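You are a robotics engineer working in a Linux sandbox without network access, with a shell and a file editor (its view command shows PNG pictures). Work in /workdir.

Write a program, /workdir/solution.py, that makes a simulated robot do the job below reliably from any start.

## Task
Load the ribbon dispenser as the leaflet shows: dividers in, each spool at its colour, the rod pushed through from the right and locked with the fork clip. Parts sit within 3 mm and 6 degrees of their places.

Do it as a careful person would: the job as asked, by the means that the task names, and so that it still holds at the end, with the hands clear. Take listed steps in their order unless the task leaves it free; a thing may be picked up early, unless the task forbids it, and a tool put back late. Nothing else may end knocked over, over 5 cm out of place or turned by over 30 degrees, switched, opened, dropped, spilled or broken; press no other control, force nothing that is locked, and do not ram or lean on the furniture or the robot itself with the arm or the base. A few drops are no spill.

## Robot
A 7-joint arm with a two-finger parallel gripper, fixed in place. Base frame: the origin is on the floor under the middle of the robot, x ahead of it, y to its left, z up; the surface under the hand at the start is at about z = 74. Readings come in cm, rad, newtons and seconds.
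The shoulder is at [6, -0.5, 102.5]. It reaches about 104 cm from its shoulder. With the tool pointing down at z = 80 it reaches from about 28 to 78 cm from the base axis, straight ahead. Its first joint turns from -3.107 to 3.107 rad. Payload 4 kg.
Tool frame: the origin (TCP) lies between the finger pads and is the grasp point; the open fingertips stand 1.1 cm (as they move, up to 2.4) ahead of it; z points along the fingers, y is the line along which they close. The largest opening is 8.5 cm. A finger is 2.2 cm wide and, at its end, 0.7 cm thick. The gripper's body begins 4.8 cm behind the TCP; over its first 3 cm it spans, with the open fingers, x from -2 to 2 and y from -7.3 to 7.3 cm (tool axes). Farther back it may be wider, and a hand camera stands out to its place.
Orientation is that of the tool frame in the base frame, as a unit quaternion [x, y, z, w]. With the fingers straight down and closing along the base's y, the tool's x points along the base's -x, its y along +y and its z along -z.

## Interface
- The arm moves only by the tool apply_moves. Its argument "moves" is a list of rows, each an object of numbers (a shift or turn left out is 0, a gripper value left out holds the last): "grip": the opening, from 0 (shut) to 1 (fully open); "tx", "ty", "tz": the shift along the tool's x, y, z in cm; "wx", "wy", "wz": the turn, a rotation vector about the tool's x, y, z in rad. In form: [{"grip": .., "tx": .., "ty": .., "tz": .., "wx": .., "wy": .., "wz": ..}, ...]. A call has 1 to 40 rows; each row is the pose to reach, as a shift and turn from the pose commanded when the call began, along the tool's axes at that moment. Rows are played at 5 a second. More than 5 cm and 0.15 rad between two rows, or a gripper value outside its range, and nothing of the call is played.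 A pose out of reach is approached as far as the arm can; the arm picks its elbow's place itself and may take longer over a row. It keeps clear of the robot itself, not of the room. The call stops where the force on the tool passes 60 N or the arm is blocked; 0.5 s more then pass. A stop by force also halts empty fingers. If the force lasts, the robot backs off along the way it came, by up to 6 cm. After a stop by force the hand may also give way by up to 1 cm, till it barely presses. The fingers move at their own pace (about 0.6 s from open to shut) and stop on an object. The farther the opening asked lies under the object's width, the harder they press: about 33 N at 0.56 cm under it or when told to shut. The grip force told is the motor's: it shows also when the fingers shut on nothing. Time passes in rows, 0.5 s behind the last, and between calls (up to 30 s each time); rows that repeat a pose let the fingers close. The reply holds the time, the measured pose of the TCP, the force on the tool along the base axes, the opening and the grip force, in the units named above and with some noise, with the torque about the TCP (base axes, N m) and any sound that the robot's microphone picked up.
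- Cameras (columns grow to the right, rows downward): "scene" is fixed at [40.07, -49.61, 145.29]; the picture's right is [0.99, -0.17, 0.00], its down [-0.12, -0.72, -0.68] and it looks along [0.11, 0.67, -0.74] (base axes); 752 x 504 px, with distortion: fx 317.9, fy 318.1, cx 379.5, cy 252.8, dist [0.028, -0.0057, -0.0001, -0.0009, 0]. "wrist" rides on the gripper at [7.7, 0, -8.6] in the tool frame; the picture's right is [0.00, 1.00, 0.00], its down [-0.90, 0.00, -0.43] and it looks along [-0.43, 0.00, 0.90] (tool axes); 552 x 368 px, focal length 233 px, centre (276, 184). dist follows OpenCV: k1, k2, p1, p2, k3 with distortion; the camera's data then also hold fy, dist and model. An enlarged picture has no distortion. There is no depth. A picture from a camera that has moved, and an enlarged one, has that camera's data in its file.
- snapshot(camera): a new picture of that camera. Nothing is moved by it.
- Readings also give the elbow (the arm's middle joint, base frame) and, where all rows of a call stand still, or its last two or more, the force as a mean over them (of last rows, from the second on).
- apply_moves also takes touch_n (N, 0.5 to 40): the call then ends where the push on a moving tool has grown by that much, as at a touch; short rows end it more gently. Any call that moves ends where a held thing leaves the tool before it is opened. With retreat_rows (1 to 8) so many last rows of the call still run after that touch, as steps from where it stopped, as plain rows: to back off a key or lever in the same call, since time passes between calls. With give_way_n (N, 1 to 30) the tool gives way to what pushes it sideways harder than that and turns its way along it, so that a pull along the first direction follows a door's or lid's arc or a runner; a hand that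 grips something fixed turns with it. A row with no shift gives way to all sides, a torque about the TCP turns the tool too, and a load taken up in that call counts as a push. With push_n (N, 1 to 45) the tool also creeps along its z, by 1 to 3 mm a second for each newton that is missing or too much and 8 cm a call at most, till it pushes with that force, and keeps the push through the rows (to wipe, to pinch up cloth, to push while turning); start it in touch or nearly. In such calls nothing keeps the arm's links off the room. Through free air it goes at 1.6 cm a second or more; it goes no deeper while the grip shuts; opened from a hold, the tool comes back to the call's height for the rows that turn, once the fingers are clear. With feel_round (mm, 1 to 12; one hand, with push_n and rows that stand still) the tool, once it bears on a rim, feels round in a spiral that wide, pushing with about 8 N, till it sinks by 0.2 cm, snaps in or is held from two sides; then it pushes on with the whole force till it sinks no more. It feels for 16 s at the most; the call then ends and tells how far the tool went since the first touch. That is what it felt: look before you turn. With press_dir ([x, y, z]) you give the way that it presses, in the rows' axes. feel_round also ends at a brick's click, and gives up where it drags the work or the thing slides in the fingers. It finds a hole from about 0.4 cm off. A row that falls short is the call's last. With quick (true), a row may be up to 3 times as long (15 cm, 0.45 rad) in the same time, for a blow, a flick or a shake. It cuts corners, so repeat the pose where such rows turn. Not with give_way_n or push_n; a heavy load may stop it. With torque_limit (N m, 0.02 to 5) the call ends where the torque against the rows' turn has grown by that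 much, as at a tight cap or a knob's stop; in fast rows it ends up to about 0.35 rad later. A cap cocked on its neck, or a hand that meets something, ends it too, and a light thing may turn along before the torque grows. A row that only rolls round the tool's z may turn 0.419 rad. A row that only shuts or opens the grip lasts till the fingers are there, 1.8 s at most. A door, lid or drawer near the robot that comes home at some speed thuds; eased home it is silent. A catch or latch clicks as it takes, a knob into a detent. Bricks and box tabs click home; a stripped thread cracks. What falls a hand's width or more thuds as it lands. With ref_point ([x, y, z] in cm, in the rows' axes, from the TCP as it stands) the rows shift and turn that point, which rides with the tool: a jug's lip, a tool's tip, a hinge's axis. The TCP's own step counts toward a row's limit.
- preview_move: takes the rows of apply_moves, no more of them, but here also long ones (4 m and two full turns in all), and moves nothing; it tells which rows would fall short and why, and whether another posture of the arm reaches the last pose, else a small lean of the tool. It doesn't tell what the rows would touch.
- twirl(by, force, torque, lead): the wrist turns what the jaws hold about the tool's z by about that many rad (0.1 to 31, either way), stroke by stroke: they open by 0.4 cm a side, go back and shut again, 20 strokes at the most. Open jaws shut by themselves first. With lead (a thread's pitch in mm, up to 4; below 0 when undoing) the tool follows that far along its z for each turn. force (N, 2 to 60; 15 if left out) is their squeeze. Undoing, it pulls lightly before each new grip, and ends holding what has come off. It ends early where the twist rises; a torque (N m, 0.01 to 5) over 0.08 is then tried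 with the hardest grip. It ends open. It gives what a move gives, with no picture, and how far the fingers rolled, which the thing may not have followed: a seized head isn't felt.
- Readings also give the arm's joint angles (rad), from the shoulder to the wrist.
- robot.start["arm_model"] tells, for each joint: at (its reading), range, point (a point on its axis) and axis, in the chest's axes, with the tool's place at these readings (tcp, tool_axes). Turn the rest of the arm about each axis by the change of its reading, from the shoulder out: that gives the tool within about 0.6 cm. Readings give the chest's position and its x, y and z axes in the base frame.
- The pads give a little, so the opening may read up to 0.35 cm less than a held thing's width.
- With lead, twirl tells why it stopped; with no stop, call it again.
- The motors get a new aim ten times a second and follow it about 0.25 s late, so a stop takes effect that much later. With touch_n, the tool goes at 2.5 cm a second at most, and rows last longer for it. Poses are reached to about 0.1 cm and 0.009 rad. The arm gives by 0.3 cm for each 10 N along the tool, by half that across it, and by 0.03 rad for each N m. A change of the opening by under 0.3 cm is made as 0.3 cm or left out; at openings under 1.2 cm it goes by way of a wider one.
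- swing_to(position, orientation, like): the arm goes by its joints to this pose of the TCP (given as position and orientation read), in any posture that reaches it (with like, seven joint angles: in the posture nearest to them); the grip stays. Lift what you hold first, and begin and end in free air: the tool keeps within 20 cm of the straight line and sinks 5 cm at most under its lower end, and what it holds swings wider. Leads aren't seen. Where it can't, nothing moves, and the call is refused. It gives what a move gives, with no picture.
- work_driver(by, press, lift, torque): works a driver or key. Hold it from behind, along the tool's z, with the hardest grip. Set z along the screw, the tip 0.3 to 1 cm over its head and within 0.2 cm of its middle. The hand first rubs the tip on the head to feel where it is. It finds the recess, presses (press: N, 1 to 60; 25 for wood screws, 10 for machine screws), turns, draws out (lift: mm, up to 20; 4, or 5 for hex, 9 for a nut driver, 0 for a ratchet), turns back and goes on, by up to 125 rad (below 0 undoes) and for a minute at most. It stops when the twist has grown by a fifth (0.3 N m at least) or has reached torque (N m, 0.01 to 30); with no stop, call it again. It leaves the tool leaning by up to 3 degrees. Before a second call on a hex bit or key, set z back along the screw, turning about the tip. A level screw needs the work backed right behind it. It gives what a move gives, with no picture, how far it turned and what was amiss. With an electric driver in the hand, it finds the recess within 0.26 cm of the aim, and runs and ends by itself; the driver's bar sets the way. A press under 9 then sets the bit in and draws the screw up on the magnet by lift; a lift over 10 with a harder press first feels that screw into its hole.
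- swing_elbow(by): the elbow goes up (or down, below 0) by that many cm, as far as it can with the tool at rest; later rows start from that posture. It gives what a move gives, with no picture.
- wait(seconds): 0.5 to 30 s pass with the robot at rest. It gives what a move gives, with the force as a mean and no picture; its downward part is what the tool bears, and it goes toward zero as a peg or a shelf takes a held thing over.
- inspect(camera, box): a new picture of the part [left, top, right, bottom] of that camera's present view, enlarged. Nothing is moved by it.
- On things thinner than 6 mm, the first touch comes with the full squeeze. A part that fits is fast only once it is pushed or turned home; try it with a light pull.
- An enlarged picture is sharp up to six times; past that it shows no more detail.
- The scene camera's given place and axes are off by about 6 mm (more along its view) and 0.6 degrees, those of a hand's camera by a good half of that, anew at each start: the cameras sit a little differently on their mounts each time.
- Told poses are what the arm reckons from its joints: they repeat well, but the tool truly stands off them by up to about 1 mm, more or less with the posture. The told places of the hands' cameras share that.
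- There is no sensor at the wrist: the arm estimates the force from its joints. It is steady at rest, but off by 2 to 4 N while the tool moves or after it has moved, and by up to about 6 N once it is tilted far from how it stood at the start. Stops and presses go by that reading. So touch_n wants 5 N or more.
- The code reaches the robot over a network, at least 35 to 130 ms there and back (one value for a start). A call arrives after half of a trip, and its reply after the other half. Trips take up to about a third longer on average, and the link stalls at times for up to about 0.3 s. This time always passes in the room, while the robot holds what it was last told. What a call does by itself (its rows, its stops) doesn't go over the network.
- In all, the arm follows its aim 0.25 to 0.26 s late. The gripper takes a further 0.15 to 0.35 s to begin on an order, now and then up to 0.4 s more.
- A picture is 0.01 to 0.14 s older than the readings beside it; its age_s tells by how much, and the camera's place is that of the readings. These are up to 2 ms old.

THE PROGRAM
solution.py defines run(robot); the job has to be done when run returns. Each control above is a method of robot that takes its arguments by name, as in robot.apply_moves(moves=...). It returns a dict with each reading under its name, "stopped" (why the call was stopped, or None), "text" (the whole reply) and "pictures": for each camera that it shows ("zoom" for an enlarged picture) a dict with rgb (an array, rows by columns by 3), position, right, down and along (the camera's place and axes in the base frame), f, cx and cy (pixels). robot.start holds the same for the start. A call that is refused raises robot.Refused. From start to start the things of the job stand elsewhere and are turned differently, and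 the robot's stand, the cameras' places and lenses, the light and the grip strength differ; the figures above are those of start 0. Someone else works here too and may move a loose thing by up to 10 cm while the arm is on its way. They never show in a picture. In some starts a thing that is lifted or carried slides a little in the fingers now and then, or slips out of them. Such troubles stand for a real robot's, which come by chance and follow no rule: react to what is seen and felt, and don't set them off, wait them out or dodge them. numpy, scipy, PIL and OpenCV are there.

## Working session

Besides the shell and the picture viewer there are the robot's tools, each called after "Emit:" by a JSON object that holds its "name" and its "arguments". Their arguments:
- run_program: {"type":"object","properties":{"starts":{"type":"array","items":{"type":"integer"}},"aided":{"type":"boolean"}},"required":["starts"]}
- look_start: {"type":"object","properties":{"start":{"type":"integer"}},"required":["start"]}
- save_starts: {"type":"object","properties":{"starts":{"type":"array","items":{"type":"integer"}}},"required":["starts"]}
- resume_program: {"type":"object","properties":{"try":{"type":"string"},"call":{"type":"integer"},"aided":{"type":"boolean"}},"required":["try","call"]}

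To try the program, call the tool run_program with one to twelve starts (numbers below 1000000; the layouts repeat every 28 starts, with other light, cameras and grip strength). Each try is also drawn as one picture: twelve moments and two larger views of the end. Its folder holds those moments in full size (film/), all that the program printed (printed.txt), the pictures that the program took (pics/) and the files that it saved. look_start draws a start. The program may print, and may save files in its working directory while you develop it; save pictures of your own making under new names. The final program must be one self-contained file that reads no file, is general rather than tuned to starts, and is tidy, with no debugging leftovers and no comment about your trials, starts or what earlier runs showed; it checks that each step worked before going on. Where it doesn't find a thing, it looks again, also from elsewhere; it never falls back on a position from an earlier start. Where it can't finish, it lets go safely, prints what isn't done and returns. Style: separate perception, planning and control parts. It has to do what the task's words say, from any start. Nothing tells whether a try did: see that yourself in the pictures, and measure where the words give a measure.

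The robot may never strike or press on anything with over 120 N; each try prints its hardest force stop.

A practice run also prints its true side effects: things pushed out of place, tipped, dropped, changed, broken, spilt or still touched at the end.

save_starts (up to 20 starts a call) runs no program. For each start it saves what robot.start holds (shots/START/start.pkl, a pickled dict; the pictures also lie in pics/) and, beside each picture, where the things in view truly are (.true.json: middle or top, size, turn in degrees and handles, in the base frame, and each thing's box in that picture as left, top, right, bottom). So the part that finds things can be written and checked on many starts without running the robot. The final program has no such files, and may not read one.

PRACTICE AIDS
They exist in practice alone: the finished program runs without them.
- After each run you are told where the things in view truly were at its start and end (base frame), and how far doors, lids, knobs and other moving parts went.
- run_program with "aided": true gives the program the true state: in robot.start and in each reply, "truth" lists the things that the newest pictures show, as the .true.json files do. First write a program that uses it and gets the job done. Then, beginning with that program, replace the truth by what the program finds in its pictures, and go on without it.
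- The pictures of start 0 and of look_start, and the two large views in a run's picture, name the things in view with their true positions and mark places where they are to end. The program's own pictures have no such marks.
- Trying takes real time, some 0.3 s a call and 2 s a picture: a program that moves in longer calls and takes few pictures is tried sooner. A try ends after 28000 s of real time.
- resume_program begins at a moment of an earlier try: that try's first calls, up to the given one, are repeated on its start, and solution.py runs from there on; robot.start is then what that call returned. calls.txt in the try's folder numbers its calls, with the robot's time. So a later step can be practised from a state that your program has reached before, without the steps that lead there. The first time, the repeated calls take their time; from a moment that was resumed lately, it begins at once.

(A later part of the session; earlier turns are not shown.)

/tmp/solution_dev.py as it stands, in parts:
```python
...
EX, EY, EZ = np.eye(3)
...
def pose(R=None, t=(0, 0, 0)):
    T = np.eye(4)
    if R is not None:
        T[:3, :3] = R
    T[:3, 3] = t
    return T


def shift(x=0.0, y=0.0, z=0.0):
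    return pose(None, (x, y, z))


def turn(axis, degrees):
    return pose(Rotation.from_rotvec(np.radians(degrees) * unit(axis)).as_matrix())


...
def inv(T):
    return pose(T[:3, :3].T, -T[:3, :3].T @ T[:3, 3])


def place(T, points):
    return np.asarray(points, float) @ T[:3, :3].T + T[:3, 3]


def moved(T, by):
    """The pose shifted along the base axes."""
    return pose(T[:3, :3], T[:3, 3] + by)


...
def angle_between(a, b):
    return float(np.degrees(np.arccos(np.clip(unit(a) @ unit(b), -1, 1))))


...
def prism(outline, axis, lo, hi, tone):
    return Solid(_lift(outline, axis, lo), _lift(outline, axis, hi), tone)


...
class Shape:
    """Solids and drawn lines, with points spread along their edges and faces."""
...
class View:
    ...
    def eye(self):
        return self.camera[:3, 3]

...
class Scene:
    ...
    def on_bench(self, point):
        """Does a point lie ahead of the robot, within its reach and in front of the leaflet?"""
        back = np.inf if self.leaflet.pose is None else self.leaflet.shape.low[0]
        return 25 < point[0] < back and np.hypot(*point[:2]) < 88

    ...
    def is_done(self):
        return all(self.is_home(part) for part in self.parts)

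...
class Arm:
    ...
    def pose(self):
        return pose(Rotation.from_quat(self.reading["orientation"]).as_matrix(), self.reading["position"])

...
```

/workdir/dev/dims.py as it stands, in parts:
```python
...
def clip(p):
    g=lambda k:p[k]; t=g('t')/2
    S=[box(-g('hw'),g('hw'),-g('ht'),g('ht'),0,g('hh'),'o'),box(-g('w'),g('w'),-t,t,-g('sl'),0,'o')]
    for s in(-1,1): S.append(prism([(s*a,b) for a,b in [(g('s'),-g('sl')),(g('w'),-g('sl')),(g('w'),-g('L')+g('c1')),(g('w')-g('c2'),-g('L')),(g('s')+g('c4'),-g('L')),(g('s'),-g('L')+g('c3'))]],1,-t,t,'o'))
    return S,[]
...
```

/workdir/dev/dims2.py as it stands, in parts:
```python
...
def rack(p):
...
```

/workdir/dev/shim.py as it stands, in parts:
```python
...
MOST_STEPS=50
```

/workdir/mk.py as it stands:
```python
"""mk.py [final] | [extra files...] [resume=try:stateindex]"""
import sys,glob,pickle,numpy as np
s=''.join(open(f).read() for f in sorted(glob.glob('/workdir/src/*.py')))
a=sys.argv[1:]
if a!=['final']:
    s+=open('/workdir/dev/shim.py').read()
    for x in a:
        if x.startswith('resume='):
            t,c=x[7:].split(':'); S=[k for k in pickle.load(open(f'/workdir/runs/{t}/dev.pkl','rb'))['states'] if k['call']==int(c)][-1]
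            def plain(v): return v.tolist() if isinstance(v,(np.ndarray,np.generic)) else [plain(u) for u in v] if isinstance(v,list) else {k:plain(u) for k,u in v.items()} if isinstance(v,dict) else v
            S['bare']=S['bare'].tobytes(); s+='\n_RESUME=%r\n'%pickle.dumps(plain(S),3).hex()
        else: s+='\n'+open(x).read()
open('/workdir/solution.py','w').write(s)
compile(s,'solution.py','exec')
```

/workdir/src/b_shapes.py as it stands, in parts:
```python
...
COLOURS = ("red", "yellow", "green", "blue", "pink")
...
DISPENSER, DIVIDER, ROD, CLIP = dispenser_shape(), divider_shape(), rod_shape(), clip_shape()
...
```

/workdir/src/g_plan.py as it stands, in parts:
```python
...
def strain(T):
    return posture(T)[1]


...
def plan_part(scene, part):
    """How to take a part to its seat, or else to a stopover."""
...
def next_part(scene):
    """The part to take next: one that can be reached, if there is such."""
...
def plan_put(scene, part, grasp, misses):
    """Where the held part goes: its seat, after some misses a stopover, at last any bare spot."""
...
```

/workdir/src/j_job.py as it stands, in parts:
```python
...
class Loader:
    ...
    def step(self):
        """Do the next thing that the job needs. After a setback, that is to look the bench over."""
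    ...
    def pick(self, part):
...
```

```bash
cd /workdir && cat > dev/lay.py <<'E'
exec(open('/workdir/dev/off.py').read())
def layouts():
    L=[]
    for l in open('/workdir/all.txt'):
        if l[0]!=' ': L.append([]); continue
        m=re.match(r'\s*(.*?) (\[.*?\]) (\[.*?\]) (\S+) (\S+)',l); L[-1].append((m[1],np.array(eval(m[2])),float(m[4])))
    return L
def truth_scene(items):
    sc=Scene(); sc.bay_colours=list(COLOURS); dv=[(p,a) for n,p,a in items if n=='black divider']
    for n,p,a in items:
        if 'dispenser' in n:
            R=turn(EZ,a+90); sc.dispenser.pose=shift(*(p[:2]-R[:2,1]*.25),74)@R
        if n.endswith('ribbon spool'): sc.spools[n.split()[0]].pose=shift(*p)@turn(EZ,a)
        if n=='spool rest': sc.spool_rest.pose=shift(p[0],p[1],74)@turn(EZ,a+90)
        if 'clip' in n: T=turn(EZ,a+90)@turn(EX,85.5); sc.clip.pose=moved(T,np.r_[p[:2],74.46]-place(T,CLIP.middle))
        if n=='spindle rod': T=turn(EZ,a); sc.rod.pose=moved(T,p-place(T,ROD.middle)); sc.rod_rest.pose=shift(*place(sc.rod.pose,(0,8.5,0))[:2],74)@T
    for d,(p,a) in zip(sc.dividers,dv): d.pose=shift(p[0],p[1],74.57)@turn(EZ,a+90)
    R=turn(EZ,dv[0][1]+90); top=max(dv,key=lambda d:d[0][1])[0]; sc.rack.pose=shift(*(top[:2]-R[:2,1]*4.5),74)@R
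    x=sc.rack.pose[0,3]+5.3; y=sc.dispenser.pose[1,3]
    sc.leaflet.shape=Shape([prism(np.array([(-0.5, 0), (20, 0), (20, 32), (15, 32)])+(x,74),1,y-24,y+24,'print')],step=2.0); sc.leaflet.pose=np.eye(4)
    sc.bare_spots=np.array([p for p in product(range(25,90),range(int(y)-30,int(y)+35),[74.]) if sc.on_bench(p)])
    return sc
def play(sc,verbose=False):
    out=[]
    for _ in range(30):
        if sc.is_done(): break
        part=next_part(sc); pl=plan_part(sc,part)
        if pl is None: out.append('!'+part.name); break
        part.pose=None; sc.in_hand=part; tg=plan_put(sc,part,pl.grasp,0); T=tg.pose@pl.grasp.tool
        d=(inv(sc.dispenser.pose)@T)
        if verbose or part.kind in('clip','rod') or not tg.is_final or pl.grasp.cost>.6:
            out.append('%s c%.1f L%.0f s%.1f>%s'%(part.kind[:3],pl.grasp.cost,angle_between(pl.pick[:3,2],-EZ),strain(pl.pick),'table' if not tg.is_final else '%s%.0f%s s%.1f'%('out' if d[1,2]<0 else 'in',angle_between(T[:3,2],-EZ),'u' if T[2,0]>0 else 'd',strain(T))))
        part.pose=tg.pose; sc.in_hand=None
    return out
if __name__=='__main__':
    L=layouts()
    for k in map(int,sys.argv[1:]): print(k,' | '.join(play(truth_scene(L[k]))),flush=True)
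E
(python3 dev/lay.py $(seq 0 13) > /tmp/l1.txt 2>&1 &); python3 dev/lay.py $(seq 14 27) > /tmp/l2.txt 2>&1; sleep 15; cat /tmp/l1.txt /tmp/l2.txt
```

```text
0 rod c0.0 L18 s0.0>in27d s0.0 | cli c0.0 L40 s0.6>out45d s0.0
1 rod c0.0 L18 s0.0>in21d s0.0 | cli c0.0 L40 s0.6>out45d s0.0
2 rod c0.0 L18 s0.0>in35d s0.0 | cli c2.2 L5 s0.0>table | cli c0.0 L40 s0.2>out45u s0.1
3 rod c0.0 L21 s0.0>in21d s0.0 | cli c0.0 L40 s0.7>out45d s0.0
4 rod c0.0 L18 s0.0>in27d s0.0 | cli c0.0 L40 s0.2>out45d s0.0
5 rod c0.0 L18 s0.0>in21d s0.0 | cli c4.0 L5 s0.0>table | cli c0.0 L40 s0.1>out45u s0.2
6 rod c0.0 L18 s0.0>in18d s0.0 | cli c0.0 L40 s0.3>out45d s0.1
7 rod c0.0 L18 s0.0>in21d s0.0 | cli c1.5 L10 s0.6>table | cli c0.0 L40 s0.6>out45d s0.6
8 rod c0.0 L18 s0.0>in21d s0.0 | cli c1.5 L10 s0.0>table | cli c0.5 L50 s0.6>out35d s0.4
9 rod c0.0 L18 s0.0>in27d s0.0 | cli c0.0 L40 s0.1>out45d s0.0
10 rod c0.0 L18 s0.0>in21d s0.0 | cli c1.5 L10 s0.1>table | cli c0.0 L40 s0.2>out45u s0.2
11 rod c0.0 L18 s0.0>in21d s0.0 | cli c1.5 L10 s0.0>table | cli c0.0 L40 s0.6>out45d s0.0
12 rod c0.0 L18 s0.0>in18d s0.0 | cli c1.5 L10 s0.1>table | cli c0.2 L45 s0.6>out40d s0.4
13 rod c0.0 L18 s0.0>in18d s0.0 | cli c0.0 L40 s0.6>out45d s0.0
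14 rod c0.0 L18 s0.0>in27d s0.0 | cli c0.0 L40 s0.6>out45d s0.0
15 rod c0.0 L18 s0.0>in21d s0.0 | cli c1.2 L25 s0.6>out60d s0.1
16 rod c0.0 L21 s0.1>in21d s0.0 | cli c0.8 L25 s0.1>out60u s0.4
17 rod c0.0 L18 s0.0>in18d s0.0 | cli c1.5 L10 s0.0>table | cli c0.8 L45 s0.6>in40d s0.0
18 rod c0.0 L18 s0.0>in18d s0.0 | cli c2.2 L5 s0.9>table | cli c0.8 L45 s0.6>in40d s0.0
19 rod c0.0 L21 s0.0>in18d s0.0 | cli c0.2 L45 s0.6>out40d s0.1
20 rod c0.0 L18 s0.0>in27d s0.0 | cli c4.0 L5 s0.1>table | cli c0.0 L40 s0.6>out45d s0.0
21 rod c0.0 L18 s0.0>in18d s0.0 | cli c0.5 L40 s0.4>in45u s0.2
22 rod c2.6 L0 s0.1>table | rod c0.0 L16 s0.0>in27d s0.0 | cli c0.0 L40 s0.6>out45d s0.0
23 rod c0.0 L18 s0.0>in18d s0.0 | cli c2.2 L5 s0.1>table | cli c0.8 L45 s0.6>in40d s0.0
24 rod c0.0 L21 s0.0>in18d s0.0 | cli c1.5 L10 s0.2>table | cli c0.0 L40 s0.2>out45u s0.2
25 rod c0.0 L18 s0.0>in27d s0.0 | cli c0.0 L40 s0.0>out45d s0.0
26 rod c0.0 L18 s0.0>in21d s0.0 | cli c4.0 L5 s0.2>table | cli c0.2 L45 s0.6>out40d s0.0
27 rod c0.0 L18 s0.0>in18d s0.0 | cli c4.0 L5 s0.0>table | cli c0.5 L40 s0.1>in45u s0.1
```

```bash
cd /workdir && python3 mk.py
```

```text
(no output)
```

Emit:
{"name": "run_program", "arguments": {"starts": [27,33,18,12]}}

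```text
start 27: the program ran to its end; ended at 1055 s after 673 calls; force stops 0; side effects: none; picture: runs/018_start27/film.png
truly, at the start (base frame, cm): white ribbon dispenser middle [64.9, 5.2, 76.9], turned -96.0 degrees; red ribbon spool middle [51.0, 8.5, 77.1], turned -160.0 degrees; yellow ribbon spool middle [45.5, 23.8, 77.1], turned -160.0 degrees; green ribbon spool middle [52.8, 3.5, 77.1], turned -160.0 degrees; blue ribbon spool middle [47.4, 18.7, 77.1], turned -160.0 degrees; pink ribbon spool middle [49.2, 13.6, 77.1], turned -160.0 degrees; black divider middle [78.3, 9.4, 77.3], turned -93.0 degrees; black divider middle [78.0, 4.9, 77.3], turned -93.0 degrees; black divider middle [77.8, 0.4, 77.3], turned -93.0 degrees; black divider middle [77.6, -4.1, 77.3], turned -93.0 degrees; orange fork clip middle [72.7, 15.8, 74.7], turned -3.0 degrees; spindle rod middle [45.1, -12.6, 76.5], turned -18.0 degrees; spool rest middle [49.2, 13.6, 74.6], turned -70.0 degrees; rod rest middle [45.5, -11.6, 75.4], turned -108.0 degrees; divider rest middle [78.0, 4.9, 74.9], turned -93.0 degrees
truly, at the end (base frame, cm): white ribbon dispenser middle [65.2, 8.5, 76.9], turned -96.0 degrees; red ribbon spool middle [65.9, 13.7, 78.0], turned 174.0 degrees; yellow ribbon spool middle [65.6, 11.1, 78.0], turned 173.0 degrees; green ribbon spool middle [65.2, 8.1, 78.0], turned 174.0 degrees; blue ribbon spool middle [64.9, 5.2, 78.0], turned 174.0 degrees; pink ribbon spool middle [64.6, 2.5, 78.0], turned 173.0 degrees; black divider middle [65.6, 12.4, 78.2], turned -96.0 degrees; black divider middle [65.4, 9.7, 78.2], turned -96.0 degrees; black divider middle [65.0, 6.8, 78.2], turned -96.0 degrees; black divider middle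 [64.6, 3.9, 78.2], turned -96.0 degrees; orange fork clip middle [59.0, -11.3, 74.5], turned 168.0 degrees; spindle rod middle [65.1, 7.8, 78.0], turned -6.0 degrees; rod rest middle [45.5, -11.5, 75.4], turned -107.0 degrees; spool rest middle [49.2, 13.6, 74.6], turned -70.0 degrees; white shelf bar middle [54.8, -43.8, 74.8], turned -90.0 degrees; white shelf bar middle [62.3, -43.8, 74.8], turned -90.0 degrees
rod is not where it should be.x2 | rod was not found.x2 | clip is not where it should be. | fingers met something over the clip.x2 | Not in place: clip.

start 33: the program ran to its end; ended at 837 s after 598 calls; force stops 0; side effects: none; picture: runs/018_start33/film.png
truly, at the start (base frame, cm): white ribbon dispenser middle [61.6, -8.4, 76.9], turned -90.0 degrees; red ribbon spool middle [49.4, 4.8, 77.1], turned -164.0 degrees; yellow ribbon spool middle [44.9, 20.3, 77.1], turned -164.0 degrees; green ribbon spool middle [50.9, -0.4, 77.1], turned -164.0 degrees; blue ribbon spool middle [46.4, 15.1, 77.1], turned -164.0 degrees; pink ribbon spool middle [47.9, 9.9, 77.1], turned -164.0 degrees; black divider middle [72.9, 6.7, 77.3], turned -88.0 degrees; black divider middle [73.0, 2.2, 77.3], turned -88.0 degrees; black divider middle [73.1, -2.3, 77.3], turned -88.0 degrees; black divider middle [73.3, -6.8, 77.3], turned -88.0 degrees; orange fork clip middle [68.6, 13.9, 74.8], turned -36.0 degrees; spindle rod middle [46.9, -17.0, 76.5], turned 38.0 degrees; spool rest middle [47.9, 9.9, 74.6], turned -74.0 degrees; rod rest middle [46.3, -16.1, 75.4], turned -52.0 degrees; divider rest middle [73.0, 2.2, 74.9], turned -88.0 degrees
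truly, at the end (base frame, cm): white ribbon dispenser middle [61.5, -8.4, 76.9], turned -90.0 degrees; red ribbon spool middle [61.4, -2.8, 78.0], turned 0.0 degrees; yellow ribbon spool middle [61.4, -5.6, 78.0], turned 0.0 degrees; green ribbon spool middle [61.4, -8.5, 78.0], turned 180.0 degrees; blue ribbon spool middle [61.5, -11.3, 78.0], turned -180.0 degrees; pink ribbon spool middle [61.5, -14.2, 78.0], turned -180.0 degrees; black divider middle [61.6, -10.0, 78.2], turned -90.0 degrees; black divider middle [61.5, -12.9, 78.2], turned -90.0 degrees; black divider middle [61.5, -4.3, 78.2], turned -90.0 degrees; black divider middle [61.6, -7.2, 78.2], turned -90.0 degrees; orange fork clip middle [61.5, -0.6, 78.7], turned -89.0 degrees; spindle rod middle [61.5, -8.9, 78.0], turned 0.0 degrees; divider rest middle [72.9, 2.4, 74.9], turned -89.0 degrees; leaflet middle [88.8, -5.9, 87.3], turned -91.0 degrees; spool rest middle [47.9, 9.9, 74.6], turned -74.0 degrees; rod rest middle [46.3, -16.1, 75.4], turned -51.0 degrees
divider is not where it should be.x3 | divider is not in its seat. | blue spool is not where it should be. | pink spool is not where it should be. | rod is not where it should be. | clip is not where it should be. | fingers missed the clip. | The dispenser is loaded and locked.

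start 18: the program ran to its end; ended at 1269 s after 787 calls; force stops 0; side effects: none; picture: runs/018_start18/film.png
truly, at the start (base frame, cm): white ribbon dispenser middle [59.2, 23.1, 76.9], turned -89.0 degrees; red ribbon spool middle [42.3, 23.7, 77.1], turned -178.0 degrees; yellow ribbon spool middle [41.8, 39.9, 77.1], turned -178.0 degrees; green ribbon spool middle [42.5, 18.3, 77.1], turned -178.0 degrees; blue ribbon spool middle [41.9, 34.5, 77.1], turned -178.0 degrees; pink ribbon spool middle [42.1, 29.1, 77.1], turned -178.0 degrees; black divider middle [72.4, 25.8, 77.3], turned -90.0 degrees; black divider middle [72.4, 21.3, 77.3], turned -90.0 degrees; black divider middle [72.4, 16.8, 77.3], turned -90.0 degrees; black divider middle [72.4, 12.3, 77.3], turned -90.0 degrees; orange fork clip middle [55.4, 41.8, 74.5], turned 58.0 degrees; spindle rod middle [52.4, 0.8, 76.5], turned 36.0 degrees; spool rest middle [42.1, 29.1, 74.6], turned -88.0 degrees
truly, at the end (base frame, cm): white ribbon dispenser middle [59.3, 25.6, 76.9], turned -89.0 degrees; red ribbon spool middle [59.3, 31.0, 78.0], turned -179.0 degrees; yellow ribbon spool middle [59.3, 28.2, 78.0], turned -179.0 degrees; green ribbon spool middle [59.5, 25.3, 78.0], turned -179.0 degrees; blue ribbon spool middle [59.4, 22.4, 78.0], turned -179.0 degrees; pink ribbon spool middle [59.5, 19.7, 78.0], turned -179.0 degrees; black divider middle [59.4, 21.0, 78.2], turned -89.0 degrees; black divider middle [59.3, 26.7, 78.2], turned -89.0 degrees; black divider middle [59.2, 29.6, 78.2], turned -89.0 degrees; black divider middle [59.3, 23.9, 78.2], turned -89.0 degrees; orange fork clip middle [55.4, 41.8, 74.5], turned 58.0 degrees; spindle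 rod middle [59.7, 16.2, 79.7], turned 68.0 degrees; pink header card middle [73.1, -23.8, 81.3], turned -90.0 degrees; white shelf bar middle [64.8, -23.8, 74.8], turned -90.0 degrees; header rest middle [73.3, -23.8, 75.2], turned -90.0 degrees; white shelf bar middle [57.3, -23.8, 74.8], turned -90.0 degrees
rod was not found.x13 | rod is not where it should be.x2 | Not in place: rod, clip.

start 12: the program ran to its end; ended at 438 s after 283 calls; force stops 0; side effects: none; picture: runs/018_start12/film.png
truly, at the start (base frame, cm): white ribbon dispenser middle [60.4, -14.4, 76.9], turned 91.0 degrees; red ribbon spool middle [48.1, -15.3, 77.1], turned 172.0 degrees; yellow ribbon spool middle [50.3, 0.8, 77.1], turned 172.0 degrees; green ribbon spool middle [47.4, -20.6, 77.1], turned 172.0 degrees; blue ribbon spool middle [49.6, -4.6, 77.1], turned 172.0 degrees; pink ribbon spool middle [48.8, -9.9, 77.1], turned 172.0 degrees; black divider middle [72.5, -8.5, 77.3], turned -86.0 degrees; black divider middle [72.8, -13.0, 77.3], turned -86.0 degrees; black divider middle [73.1, -17.5, 77.3], turned -86.0 degrees; black divider middle [73.4, -22.0, 77.3], turned -86.0 degrees; orange fork clip middle [69.2, 10.2, 74.5], turned -62.0 degrees; spindle rod middle [46.9, -36.7, 76.5], turned -27.0 degrees; rod rest middle [47.5, -35.8, 75.4], turned -117.0 degrees; spool rest middle [48.8, -9.9, 74.6], turned -98.0 degrees
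truly, at the end (base frame, cm): white ribbon dispenser middle [60.4, -14.4, 76.9], turned 91.0 degrees; red ribbon spool middle [60.6, -19.8, 78.0], turned -180.0 degrees; yellow ribbon spool middle [60.5, -17.1, 78.0], turned 2.0 degrees; green ribbon spool middle [60.5, -14.3, 78.0], turned 2.0 degrees; blue ribbon spool middle [60.4, -11.4, 78.0], turned 2.0 degrees; pink ribbon spool middle [60.3, -8.5, 78.0], turned -179.0 degrees; black divider middle [60.4, -12.7, 78.2], turned -88.0 degrees; black divider middle [60.4, -15.6, 78.2], turned -89.0 degrees; black divider middle [60.3, -9.9, 78.2], turned -88.0 degrees; black divider middle [60.5, -18.4, 78.2], turned -89.0 degrees; orange fork clip middle [60.5, -22.2, 78.7], turned -89.0 degrees; spindle rod middle [60.4, -13.9, 78.0], turned -179.0 degrees; spool rest middle [48.8, -9.9, 74.6], turned -98.0 degrees; divider rest middle [72.8, -13.0, 74.9], turned -86.0 degrees; rod rest middle [47.5, -35.8, 75.4], turned -117.0 degrees; leaflet middle [88.2, -17.0, 87.3], turned -90.0 degrees
The dispenser is loaded and locked.
```

```bash
cd /workdir && ls runs | tail -20 && wc -l src/* && cat runs/018_start27/log.txt | cut -c1-170 | head -150
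```

```text
012_start5
012_start6
012_start7
012_start8
012_start9
013_start1
014_start1
015_start0
015_start2
015_start5
015_start7
016_start20
016_start26
016_start27
016_start5
017_start5
018_start12
018_start18
018_start27
018_start33
   17 src/0_head.py
  200 src/a_geometry.py
  177 src/b_shapes.py
  140 src/c_views.py
  169 src/d_fit.py
  274 src/e_find.py
  149 src/f_scene.py
  406 src/g_plan.py
  106 src/h_arm.py
  191 src/i_look.py
  225 src/j_job.py
 2054 total
take_stock @1 t1 
   swing @2
   find_fixture dispenser #3 [65.02 5.25 73.91 | 0.0 0.0 -5.8] e0.63 t0.80 s1.00
   find_fixture rack #7 [78.15 4.93 73.99 | 0.0 0.0 177.1] e0.61 t0.92 s0.52
   find_fixture spool_rest #11 [49.48 13.61 74.00 | 0.0 0.0 19.8] e0.42 t0.44 s0.97
   find_fixture rod_rest #15 [46.05 -10.87 73.98 | 0.0 0.0 162.2] e0.60 t0.89 s1.00
   fit#16 calibrate dispenser [2, 3, 4] d [0.12 -0.06 0.05 | 0.0 0.0 -0.1] e0.57 t0.72 s1.00
   fit#17 calibrate dispenser [2, 3, 4] d [-0.12 0.06 0.05 | 0.0 0.0 -0.1] e0.47 t0.69 s1.00
   fit#18 look_over rack [6, 7] d [0.03 -0.04 -0.18 | 0.0 0.0 0.0] e0.58 t0.88 s1.00
   find_seated divider #22 [78.36 9.45 74.39 | 0.0 -0.4 177.2] e0.65 t0.99 s0.88
   find_seated divider #26 [78.12 4.95 74.37 | 0.0 -0.1 177.3] e0.65 t0.99 s0.86
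   find_seated divider #30 [77.90 0.45 74.38 | -0.3 0.0 177.2] e0.61 t1.00 s0.86
   find_seated divider #34 [77.67 -3.80 74.76 | -0.2 1.0 177.2] e0.51 t0.99 s0.85
   fit#35 look_over rack [6, 7] d [-0.01 0.00 -0.04 | 0.0 0.0 0.0] e0.64 t0.99 s0.78
   fit#36 look_over spool_rest [8, 9] d [-0.19 0.15 -0.02 | 0.0 0.0 -0.0] e0.45 t0.43 s1.00
   find_seated red spool #40 [51.06 8.64 76.78 | 1.5 0.3 19.8] e0.80 t0.94 s1.00
   find_seated yellow spool #44 [45.58 23.89 76.70 | -0.7 -0.1 19.7] e0.77 t0.89 s1.00
   find_seated green spool #48 [52.93 3.48 76.72 | 0.1 0.0 19.8] e0.73 t0.96 s1.00
   find_seated blue spool #52 [47.44 18.76 76.75 | -1.1 -0.2 19.8] e0.82 t0.85 s1.00
   find_seated pink spool #56 [49.24 13.69 76.76 | 0.0 0.0 19.9] e0.75 t0.89 s1.00
   fit#57 look_over spool_rest [8, 9] d [-0.00 -0.00 -0.02 | 0.0 0.0 -0.0] e0.50 t0.93 s0.32
   fit#58 look_over rod_rest [10, 11] d [0.20 0.09 -0.01 | 0.0 0.0 0.1] e0.44 t0.82 s1.00
   find_seated rod #61 [42.93 -19.68 76.22 | 0.6 -0.1 -17.7] e0.62 t0.92 s0.51
   fit#62 look_over rod_rest [10, 11] d [0.00 0.01 -0.01 | 0.0 0.0 0.0] e0.46 t0.93 s0.67
   find_loose clip #69 [73.29 14.43 74.53 | 85.3 13.6 20.1] e0.69 t1.00 s1.00
pick @28 t50 divider
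   fit#71 measure divider [14, 15] d [0.08 0.02 -0.11 | 0.2 -0.2 -0.1] e0.60 t0.99 s0.86
   plan w0.4 o1.7 c0.2 tool [78.11 9.43 79.68  lean 8 final True cpu 0.0
   fit#72 measure divider [14, 15, 16] d [0.00 0.00 -0.00 | 0.0 -0.0 -0.0] e0.54 t0.99 s0.88
   fit#73 measure_held divider [17] d [0.05 0.01 -0.07 | 0.3 0.7 -0.1] e0.62 t1.00 s1.00
put @38 t63 divider
   fit#74 measure_held divider [18, 19] d [-0.00 -0.02 -0.00 | 0.2 -0.0 0.7] e0.73 t0.98 s1.00
   fit#75 measure_fixture dispenser [18, 19] d [-0.01 0.03 -0.09 | 0.0 -0.0 0.1] e0.66 t0.63 s0.88
   glide @44 touch off [0.02 0.04 0.75] F [-0.3, 0.1, 0.9] 
let_go @44 t71 lean 8 left [0.01 -0.02 -0.03 | 0.1 0.2 0.1]
   fit#76 measure_fixture dispenser [20] d [-0.05 0.03 -0.01 | -0.0 -0.0 -0.2] e0.69 t0.69 s0.84
   fit#77 measure divider [20] d [-0.04 -0.05 0.13 | -0.0 0.4 0.9] e0.64 t0.99 s0.99
pick @48 t75 divider
   fit#78 measure divider [21, 22] d [0.05 0.03 -0.01 | 0.1 -0.2 -0.0] e0.61 t0.99 s0.88
   plan w0.4 o1.7 c0.2 tool [77.90 4.93 79.75  lean 8 final True cpu 0.0
   fit#79 measure divider [21, 22, 23] d [0.00 -0.00 0.00 | -0.0 0.0 0.0] e0.57 t0.99 s0.89
   fit#80 measure_held divider [24] d [-0.01 -0.01 -0.18 | 0.1 0.9 0.1] e0.58 t1.00 s1.00
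put @59 t88 divider
   fit#81 measure_held divider [25, 26] d [0.02 0.01 -0.02 | 0.3 -0.2 0.1] e0.69 t0.98 s1.00
   fit#82 measure_fixture dispenser [25, 26] d [0.04 -0.05 0.02 | -0.0 -0.0 0.0] e0.69 t0.58 s0.81
   glide @65 touch off [ 0.04 -0.05  0.71] F [0.1, 0.0, 0.7] 
let_go @65 t96 lean 7 left [-0.03 0.00 -0.06 | 0.0 0.1 -0.1]
   fit#83 measure_fixture dispenser [27] d [-0.06 0.04 -0.00 | -0.0 -0.0 -0.0] e0.74 t0.64 s0.84
   fit#84 measure divider [27] d [-0.06 -0.02 0.10 | -0.3 -0.1 0.3] e0.59 t0.96 s0.99
pick @69 t100 divider
   fit#85 measure divider [28, 29] d [0.03 0.06 -0.01 | -0.1 -0.4 0.0] e0.60 t0.99 s0.88
   plan w0.4 o1.7 c0.2 tool [77.68 0.40 79.77  lean 8 final True cpu 0.0
   fit#86 measure divider [28, 29, 30] d [0.00 0.00 0.00 | 0.0 -0.0 -0.1] e0.56 t0.99 s0.89
   fit#87 measure_held divider [31] d [0.01 0.01 -0.09 | -0.0 0.8 0.2] e0.63 t1.00 s1.00
put @80 t114 divider
   fit#88 measure_held divider [32, 33] d [0.01 -0.01 -0.01 | -0.4 -0.3 -0.2] e0.78 t0.97 s0.99
   fit#89 measure_fixture dispenser [32, 33] d [0.06 -0.06 -0.01 | 0.0 0.0 0.0] e0.71 t0.52 s0.75
   glide @86 touch off [0.03 0.02 0.8 ] F [0.0, 0.3, 0.7] 
let_go @86 t122 lean 7 left [-0.03 -0.02 -0.02 | -0.2 -0.0 -0.1]
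   fit#90 measure_fixture dispenser [34] d [-0.02 0.05 0.02 | -0.0 0.0 0.0] e0.75 t0.54 s0.68
   fit#91 measure divider [34] d [-0.06 -0.06 0.11 | -0.5 0.3 0.2] e0.57 t0.95 s0.99
pick @90 t126 divider
   fit#92 measure divider [35, 36] d [0.02 0.31 -0.41 | -0.6 -0.4 -0.0] e0.62 t0.99 s0.87
   plan w0.4 o1.7 c0.2 tool [77.46 -4.07 79.75 lean 8 final True cpu 0.0
   fit#93 measure divider [35, 36, 37] d [-0.00 -0.00 -0.00 | 0.0 0.0 -0.0] e0.54 t0.99 s0.88
   fit#94 measure_held divider [38] d [-0.06 0.01 -0.11 | 0.6 0.7 0.0] e0.59 t1.00 s1.00
put @101 t139 divider
   fit#95 measure_held divider [39, 40] d [0.02 -0.02 -0.03 | -0.1 -0.0 0.4] e0.66 t0.98 s1.00
   fit#96 measure_fixture dispenser [39, 40] d [0.03 -0.08 -0.01 | 0.0 -0.0 -0.1] e0.74 t0.48 s0.65
   glide @107 touch off [-0.   -0.01  0.81] F [0.4, -0.8, 0.5] 
let_go @107 t148 lean 7 left [-0.02 -0.04 0.01 | -0.0 -0.0 0.2]
   fit#97 measure_fixture dispenser [41] d [-0.03 0.03 0.04 | 0.0 0.0 0.1] e0.79 t0.48 s0.53
   fit#98 measure divider [41] d [-0.04 -0.03 0.12 | -0.2 0.1 0.7] e0.54 t0.96 s0.99
pick @111 t151 red spool
   fit#99 measure red [42, 43] d [-0.02 -0.02 0.09 | -1.6 -0.0 -0.2] e0.81 t0.91 s1.00
   plan w4.9 o6.8 c0.0 tool [51.05 8.62 78.48  lean 0 final True cpu 0.3
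   fit#100 measure red [42, 43, 44] d [0.01 -0.02 0.07 | -0.0 0.0 -0.1] e0.70 t0.91 s1.00
   fit#101 measure_held red [45] d [-0.01 0.00 -0.00 | -0.0 0.2 -0.2] e0.74 t0.94 s1.00
put @122 t168 red spool
   fit#102 measure_held red [46, 47] d [0.00 -0.00 -0.00 | -0.0 0.1 0.0] e0.82 t0.94 s1.00
   fit#103 measure_fixture dispenser [46, 47] d [0.04 0.04 -0.05 | 0.0 -0.0 0.1] e0.80 t0.59 s0.36
   glide @128 touch off [0.   0.06 0.74] F [0.3, 0.3, 0.0] 
let_go @128 t176 lean 0 left [0.01 0.05 -0.06 | 0.1 -0.0 -0.0]
   fit#104 measure_fixture dispenser [48] d [-0.06 -0.03 0.04 | 0.0 -0.0 -0.2] e0.72 t0.70 s0.38
   fit#105 measure red [48] d [-0.03 0.06 0.04 | 0.5 0.0 0.1] e0.84 t0.96 s0.87
pick @132 t180 yellow spool
   fit#106 measure yellow [49, 50] d [-0.04 -0.05 0.12 | 0.7 -0.0 0.3] e0.75 t0.91 s1.00
   plan w4.9 o6.8 c0.0 tool [45.57 23.84 78.43 lean 0 final True cpu 0.3
   fit#107 measure yellow [49, 50, 51] d [0.01 -0.02 0.07 | 0.0 0.0 -0.1] e0.68 t0.90 s1.00
   fit#108 measure_held yellow [52] d [-0.05 0.00 -0.01 | 0.0 0.6 0.1] e0.72 t0.75 s1.00
put @143 t197 yellow spool
   fit#109 measure_held yellow [53, 54] d [0.00 0.00 -0.00 | -0.0 0.1 -0.0] e0.75 t0.77 s1.00
   fit#110 measure_fixture dispenser [53, 54] d [0.06 -0.05 -0.07 | 0.0 0.0 0.1] e0.79 t0.69 s0.27
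   glide @149 touch off [0.04 0.2  0.68] F [-0.2, 1.1, 0.3] 
let_go @149 t207 lean 1 left [0.02 0.00 -0.04 | -0.1 -0.1 -0.1]
   fit#111 measure_fixture dispenser [55] d [-0.03 0.01 0.06 | -0.0 0.0 -0.0] e0.78 t0.60 s0.23
   fit#112 measure yellow [55] d [0.10 -0.03 0.07 | 0.5 0.0 0.0] e0.80 t0.93 s0.87
pick @153 t211 green spool
   fit#113 measure green [56, 57] d [-0.03 0.04 0.05 | -0.2 0.0 -0.3] e0.76 t0.97 s1.00
   plan w4.9 o6.8 c0.0 tool [52.88 3.50 78.38  lean 0 final True cpu 0.3
   fit#114 measure green [56, 57, 58] d [0.00 -0.00 0.00 | -0.0 0.0 -0.0] e0.69 t0.97 s1.00
   fit#115 measure_held green [59] d [-0.05 0.00 -0.18 | 0.0 0.4 -0.0] e0.68 t0.87 s1.00
put @164 t230 green spool
   fit#116 measure_held green [60, 61] d [-0.00 0.00 0.00 | -0.0 0.1 -0.0] e0.75 t0.88 s1.00
   fit#117 measure_fixture dispenser [60, 61] d [0.06 0.01 0.01 | -0.0 -0.0 0.0] e0.80 t0.79 s0.23
   glide @170 touch off [0.05 0.09 0.73] F [0.7, 0.3, -0.2] 
let_go @170 t239 lean 0 left [0.03 0.07 -0.11 | 0.0 -0.3 -0.1]
   fit#118 measure_fixture dispenser [62] d [-0.09 -0.03 -0.00 | -0.0 0.0 -0.1] e0.79 t0.50 s0.29
   fit#119 measure green [62] d [0.13 0.07 0.05 | 0.5 0.0 -0.1] e0.87 t0.97 s0.86
pick @174 t243 blue spool
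   fit#120 measure blue [63, 64] d [-0.07 0.04 0.10 | 1.2 -0.0 0.1] e0.77 t0.83 s1.00
   plan w4.9 o6.8 c0.0 tool [47.35 18.77 78.45 lean 0 final True cpu 0.3
   fit#121 measure blue [63, 64, 65] d [0.01 -0.01 0.05 | -0.0 -0.0 0.0] e0.70 t0.84 s1.00
   fit#122 measure_held blue [66] d [-0.06 0.00 0.03 | 0.0 0.7 0.1] e0.71 t0.75 s1.00
put @185 t260 blue spool
   fit#123 measure_held blue [67, 68] d [-0.00 0.00 0.00 | 0.0 0.0 -0.0] e0.79 t0.77 s1.00
   fit#124 measure_fixture dispenser [67, 68] d [0.06 0.02 -0.01 | -0.0 0.0 0.1] e0.82 t0.72 s0.21
   glide @191 touch off [0.1  0.1  0.67] F [1.0, 1.6, 0.0] 
let_go @191 t269 lean 1 left [0.06 0.05 -0.10 | 0.2 -0.1 0.1]
   fit#125 measure_fixture dispenser [69] d [-0.04 -0.03 0.03 | -0.0 0.0 -0.0] e0.81 t0.45 s0.27
   fit#126 measure blue [69] d [0.01 0.06 0.02 | 0.4 0.0 0.2] e0.81 t0.91 s0.88
pick @195 t273 pink spool
   fit#127 measure pink [70, 71] d [-0.06 0.02 0.07 | -0.0 -0.0 0.1] e0.71 t0.93 s1.00
   plan w4.9 o6.8 c0.0 tool [49.18 13.69 78.44 lean 0 final True cpu 0.3
   fit#128 measure pink [70, 71, 72] d [-0.00 -0.00 0.01 | 0.0 -0.0 0.1] e0.64 t0.93 s1.00
   fit#129 measure_held pink [73] d [-0.05 0.00 -0.08 | 0.0 0.6 0.2] e0.71 t0.89 s1.00
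put @206 t290 pink spool
   fit#130 measure_held pink [74, 75] d [-0.00 -0.00 0.00 | 0.0 0.0 0.1] e0.78 t0.78 s0.79
   fit#131 measure_fixture dispenser [74, 75] d [0.03 0.01 0.01 | -0.0 0.0 -0.0] e0.87 t0.59 s0.25
   glide @212 touch off [0.24 0.11 0.6 ] F [1.2, 1.1, -0.7] 
let_go @212 t300 lean 1 left [0.21 0.13 -0.13 | 0.2 -0.2 0.3]
   fit#132 measure_fixture dispenser [76] d [-0.00 -0.04 0.01 | -0.0 0.0 -0.1] e0.80 t0.66 s0.16
   fit#133 measure pink [76] d [0.20 0.15 0.03 | -0.2 0.0 0.4] e0.70 t0.94 s0.88
pick @216 t304 rod
   fit#134 measure rod [77, 78] d [-0.00 -0.01 -0.00 | -0.4 -0.0 -0.0] e0.64 t0.94 s1.00
   plan w2.4 o4.0 c0.0 tool [42.25 -21.80 78.0 lean 18 final True cpu 0.1
   fit#135 measure rod [77, 78, 79] d [0.00 0.00 -0.00 | -0.0 -0.0 0.0] e0.64 t0.93 s1.00
   fit#136 measure_held rod [80] d [-0.01 -0.01 0.09 | -0.0 2.1 -0.4] e0.64 t0.99 s1.00
put @227 t322 rod
   fit#137 measure_held rod [81, 82] d [0.04 0.01 -0.11 | 0.0 3.2 0.5] e0.70 t0.98 s0.50
   fit#138 measure_fixture dispenser [81, 82] d [0.00 -0.01 -0.14 | -0.0 0.0 0.3] e0.65 t0.60 s0.48
   glide @233 touch off [ -1.7 -18.1   0.1] F [0.4, 1.4, 0.2] 
   glide @234 touch off [ -1.76 -18.09   0.08] F [0.9, 0.8, -0.2] 
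   glide @236 touch off [-1.820e+00 -1.793e+01  1.000e-02] F [-0.5, -0.8, -1.2] 
   glide @237 touch off [ -1.8  -17.92  -0.02] F [0.3, 0.8, -1.0] 
   glide @239 touch off [-1.770e+00 -1.776e+01  1.000e-02] F [0.8, 0.5, -1.3] 
   glide @240 touch off [ -1.78 -17.73   0.06] F [-0.7, 0.7, -1.3] 
   glide @242 touch off [ -1.73 -17.69   0.06] F [0.8, -0.1, -0.6] 
   glide @244 touch off [ -1.82 -17.67   0.12] F [0.4, 0.4, -1.9] 
put @245 t346 rod
```

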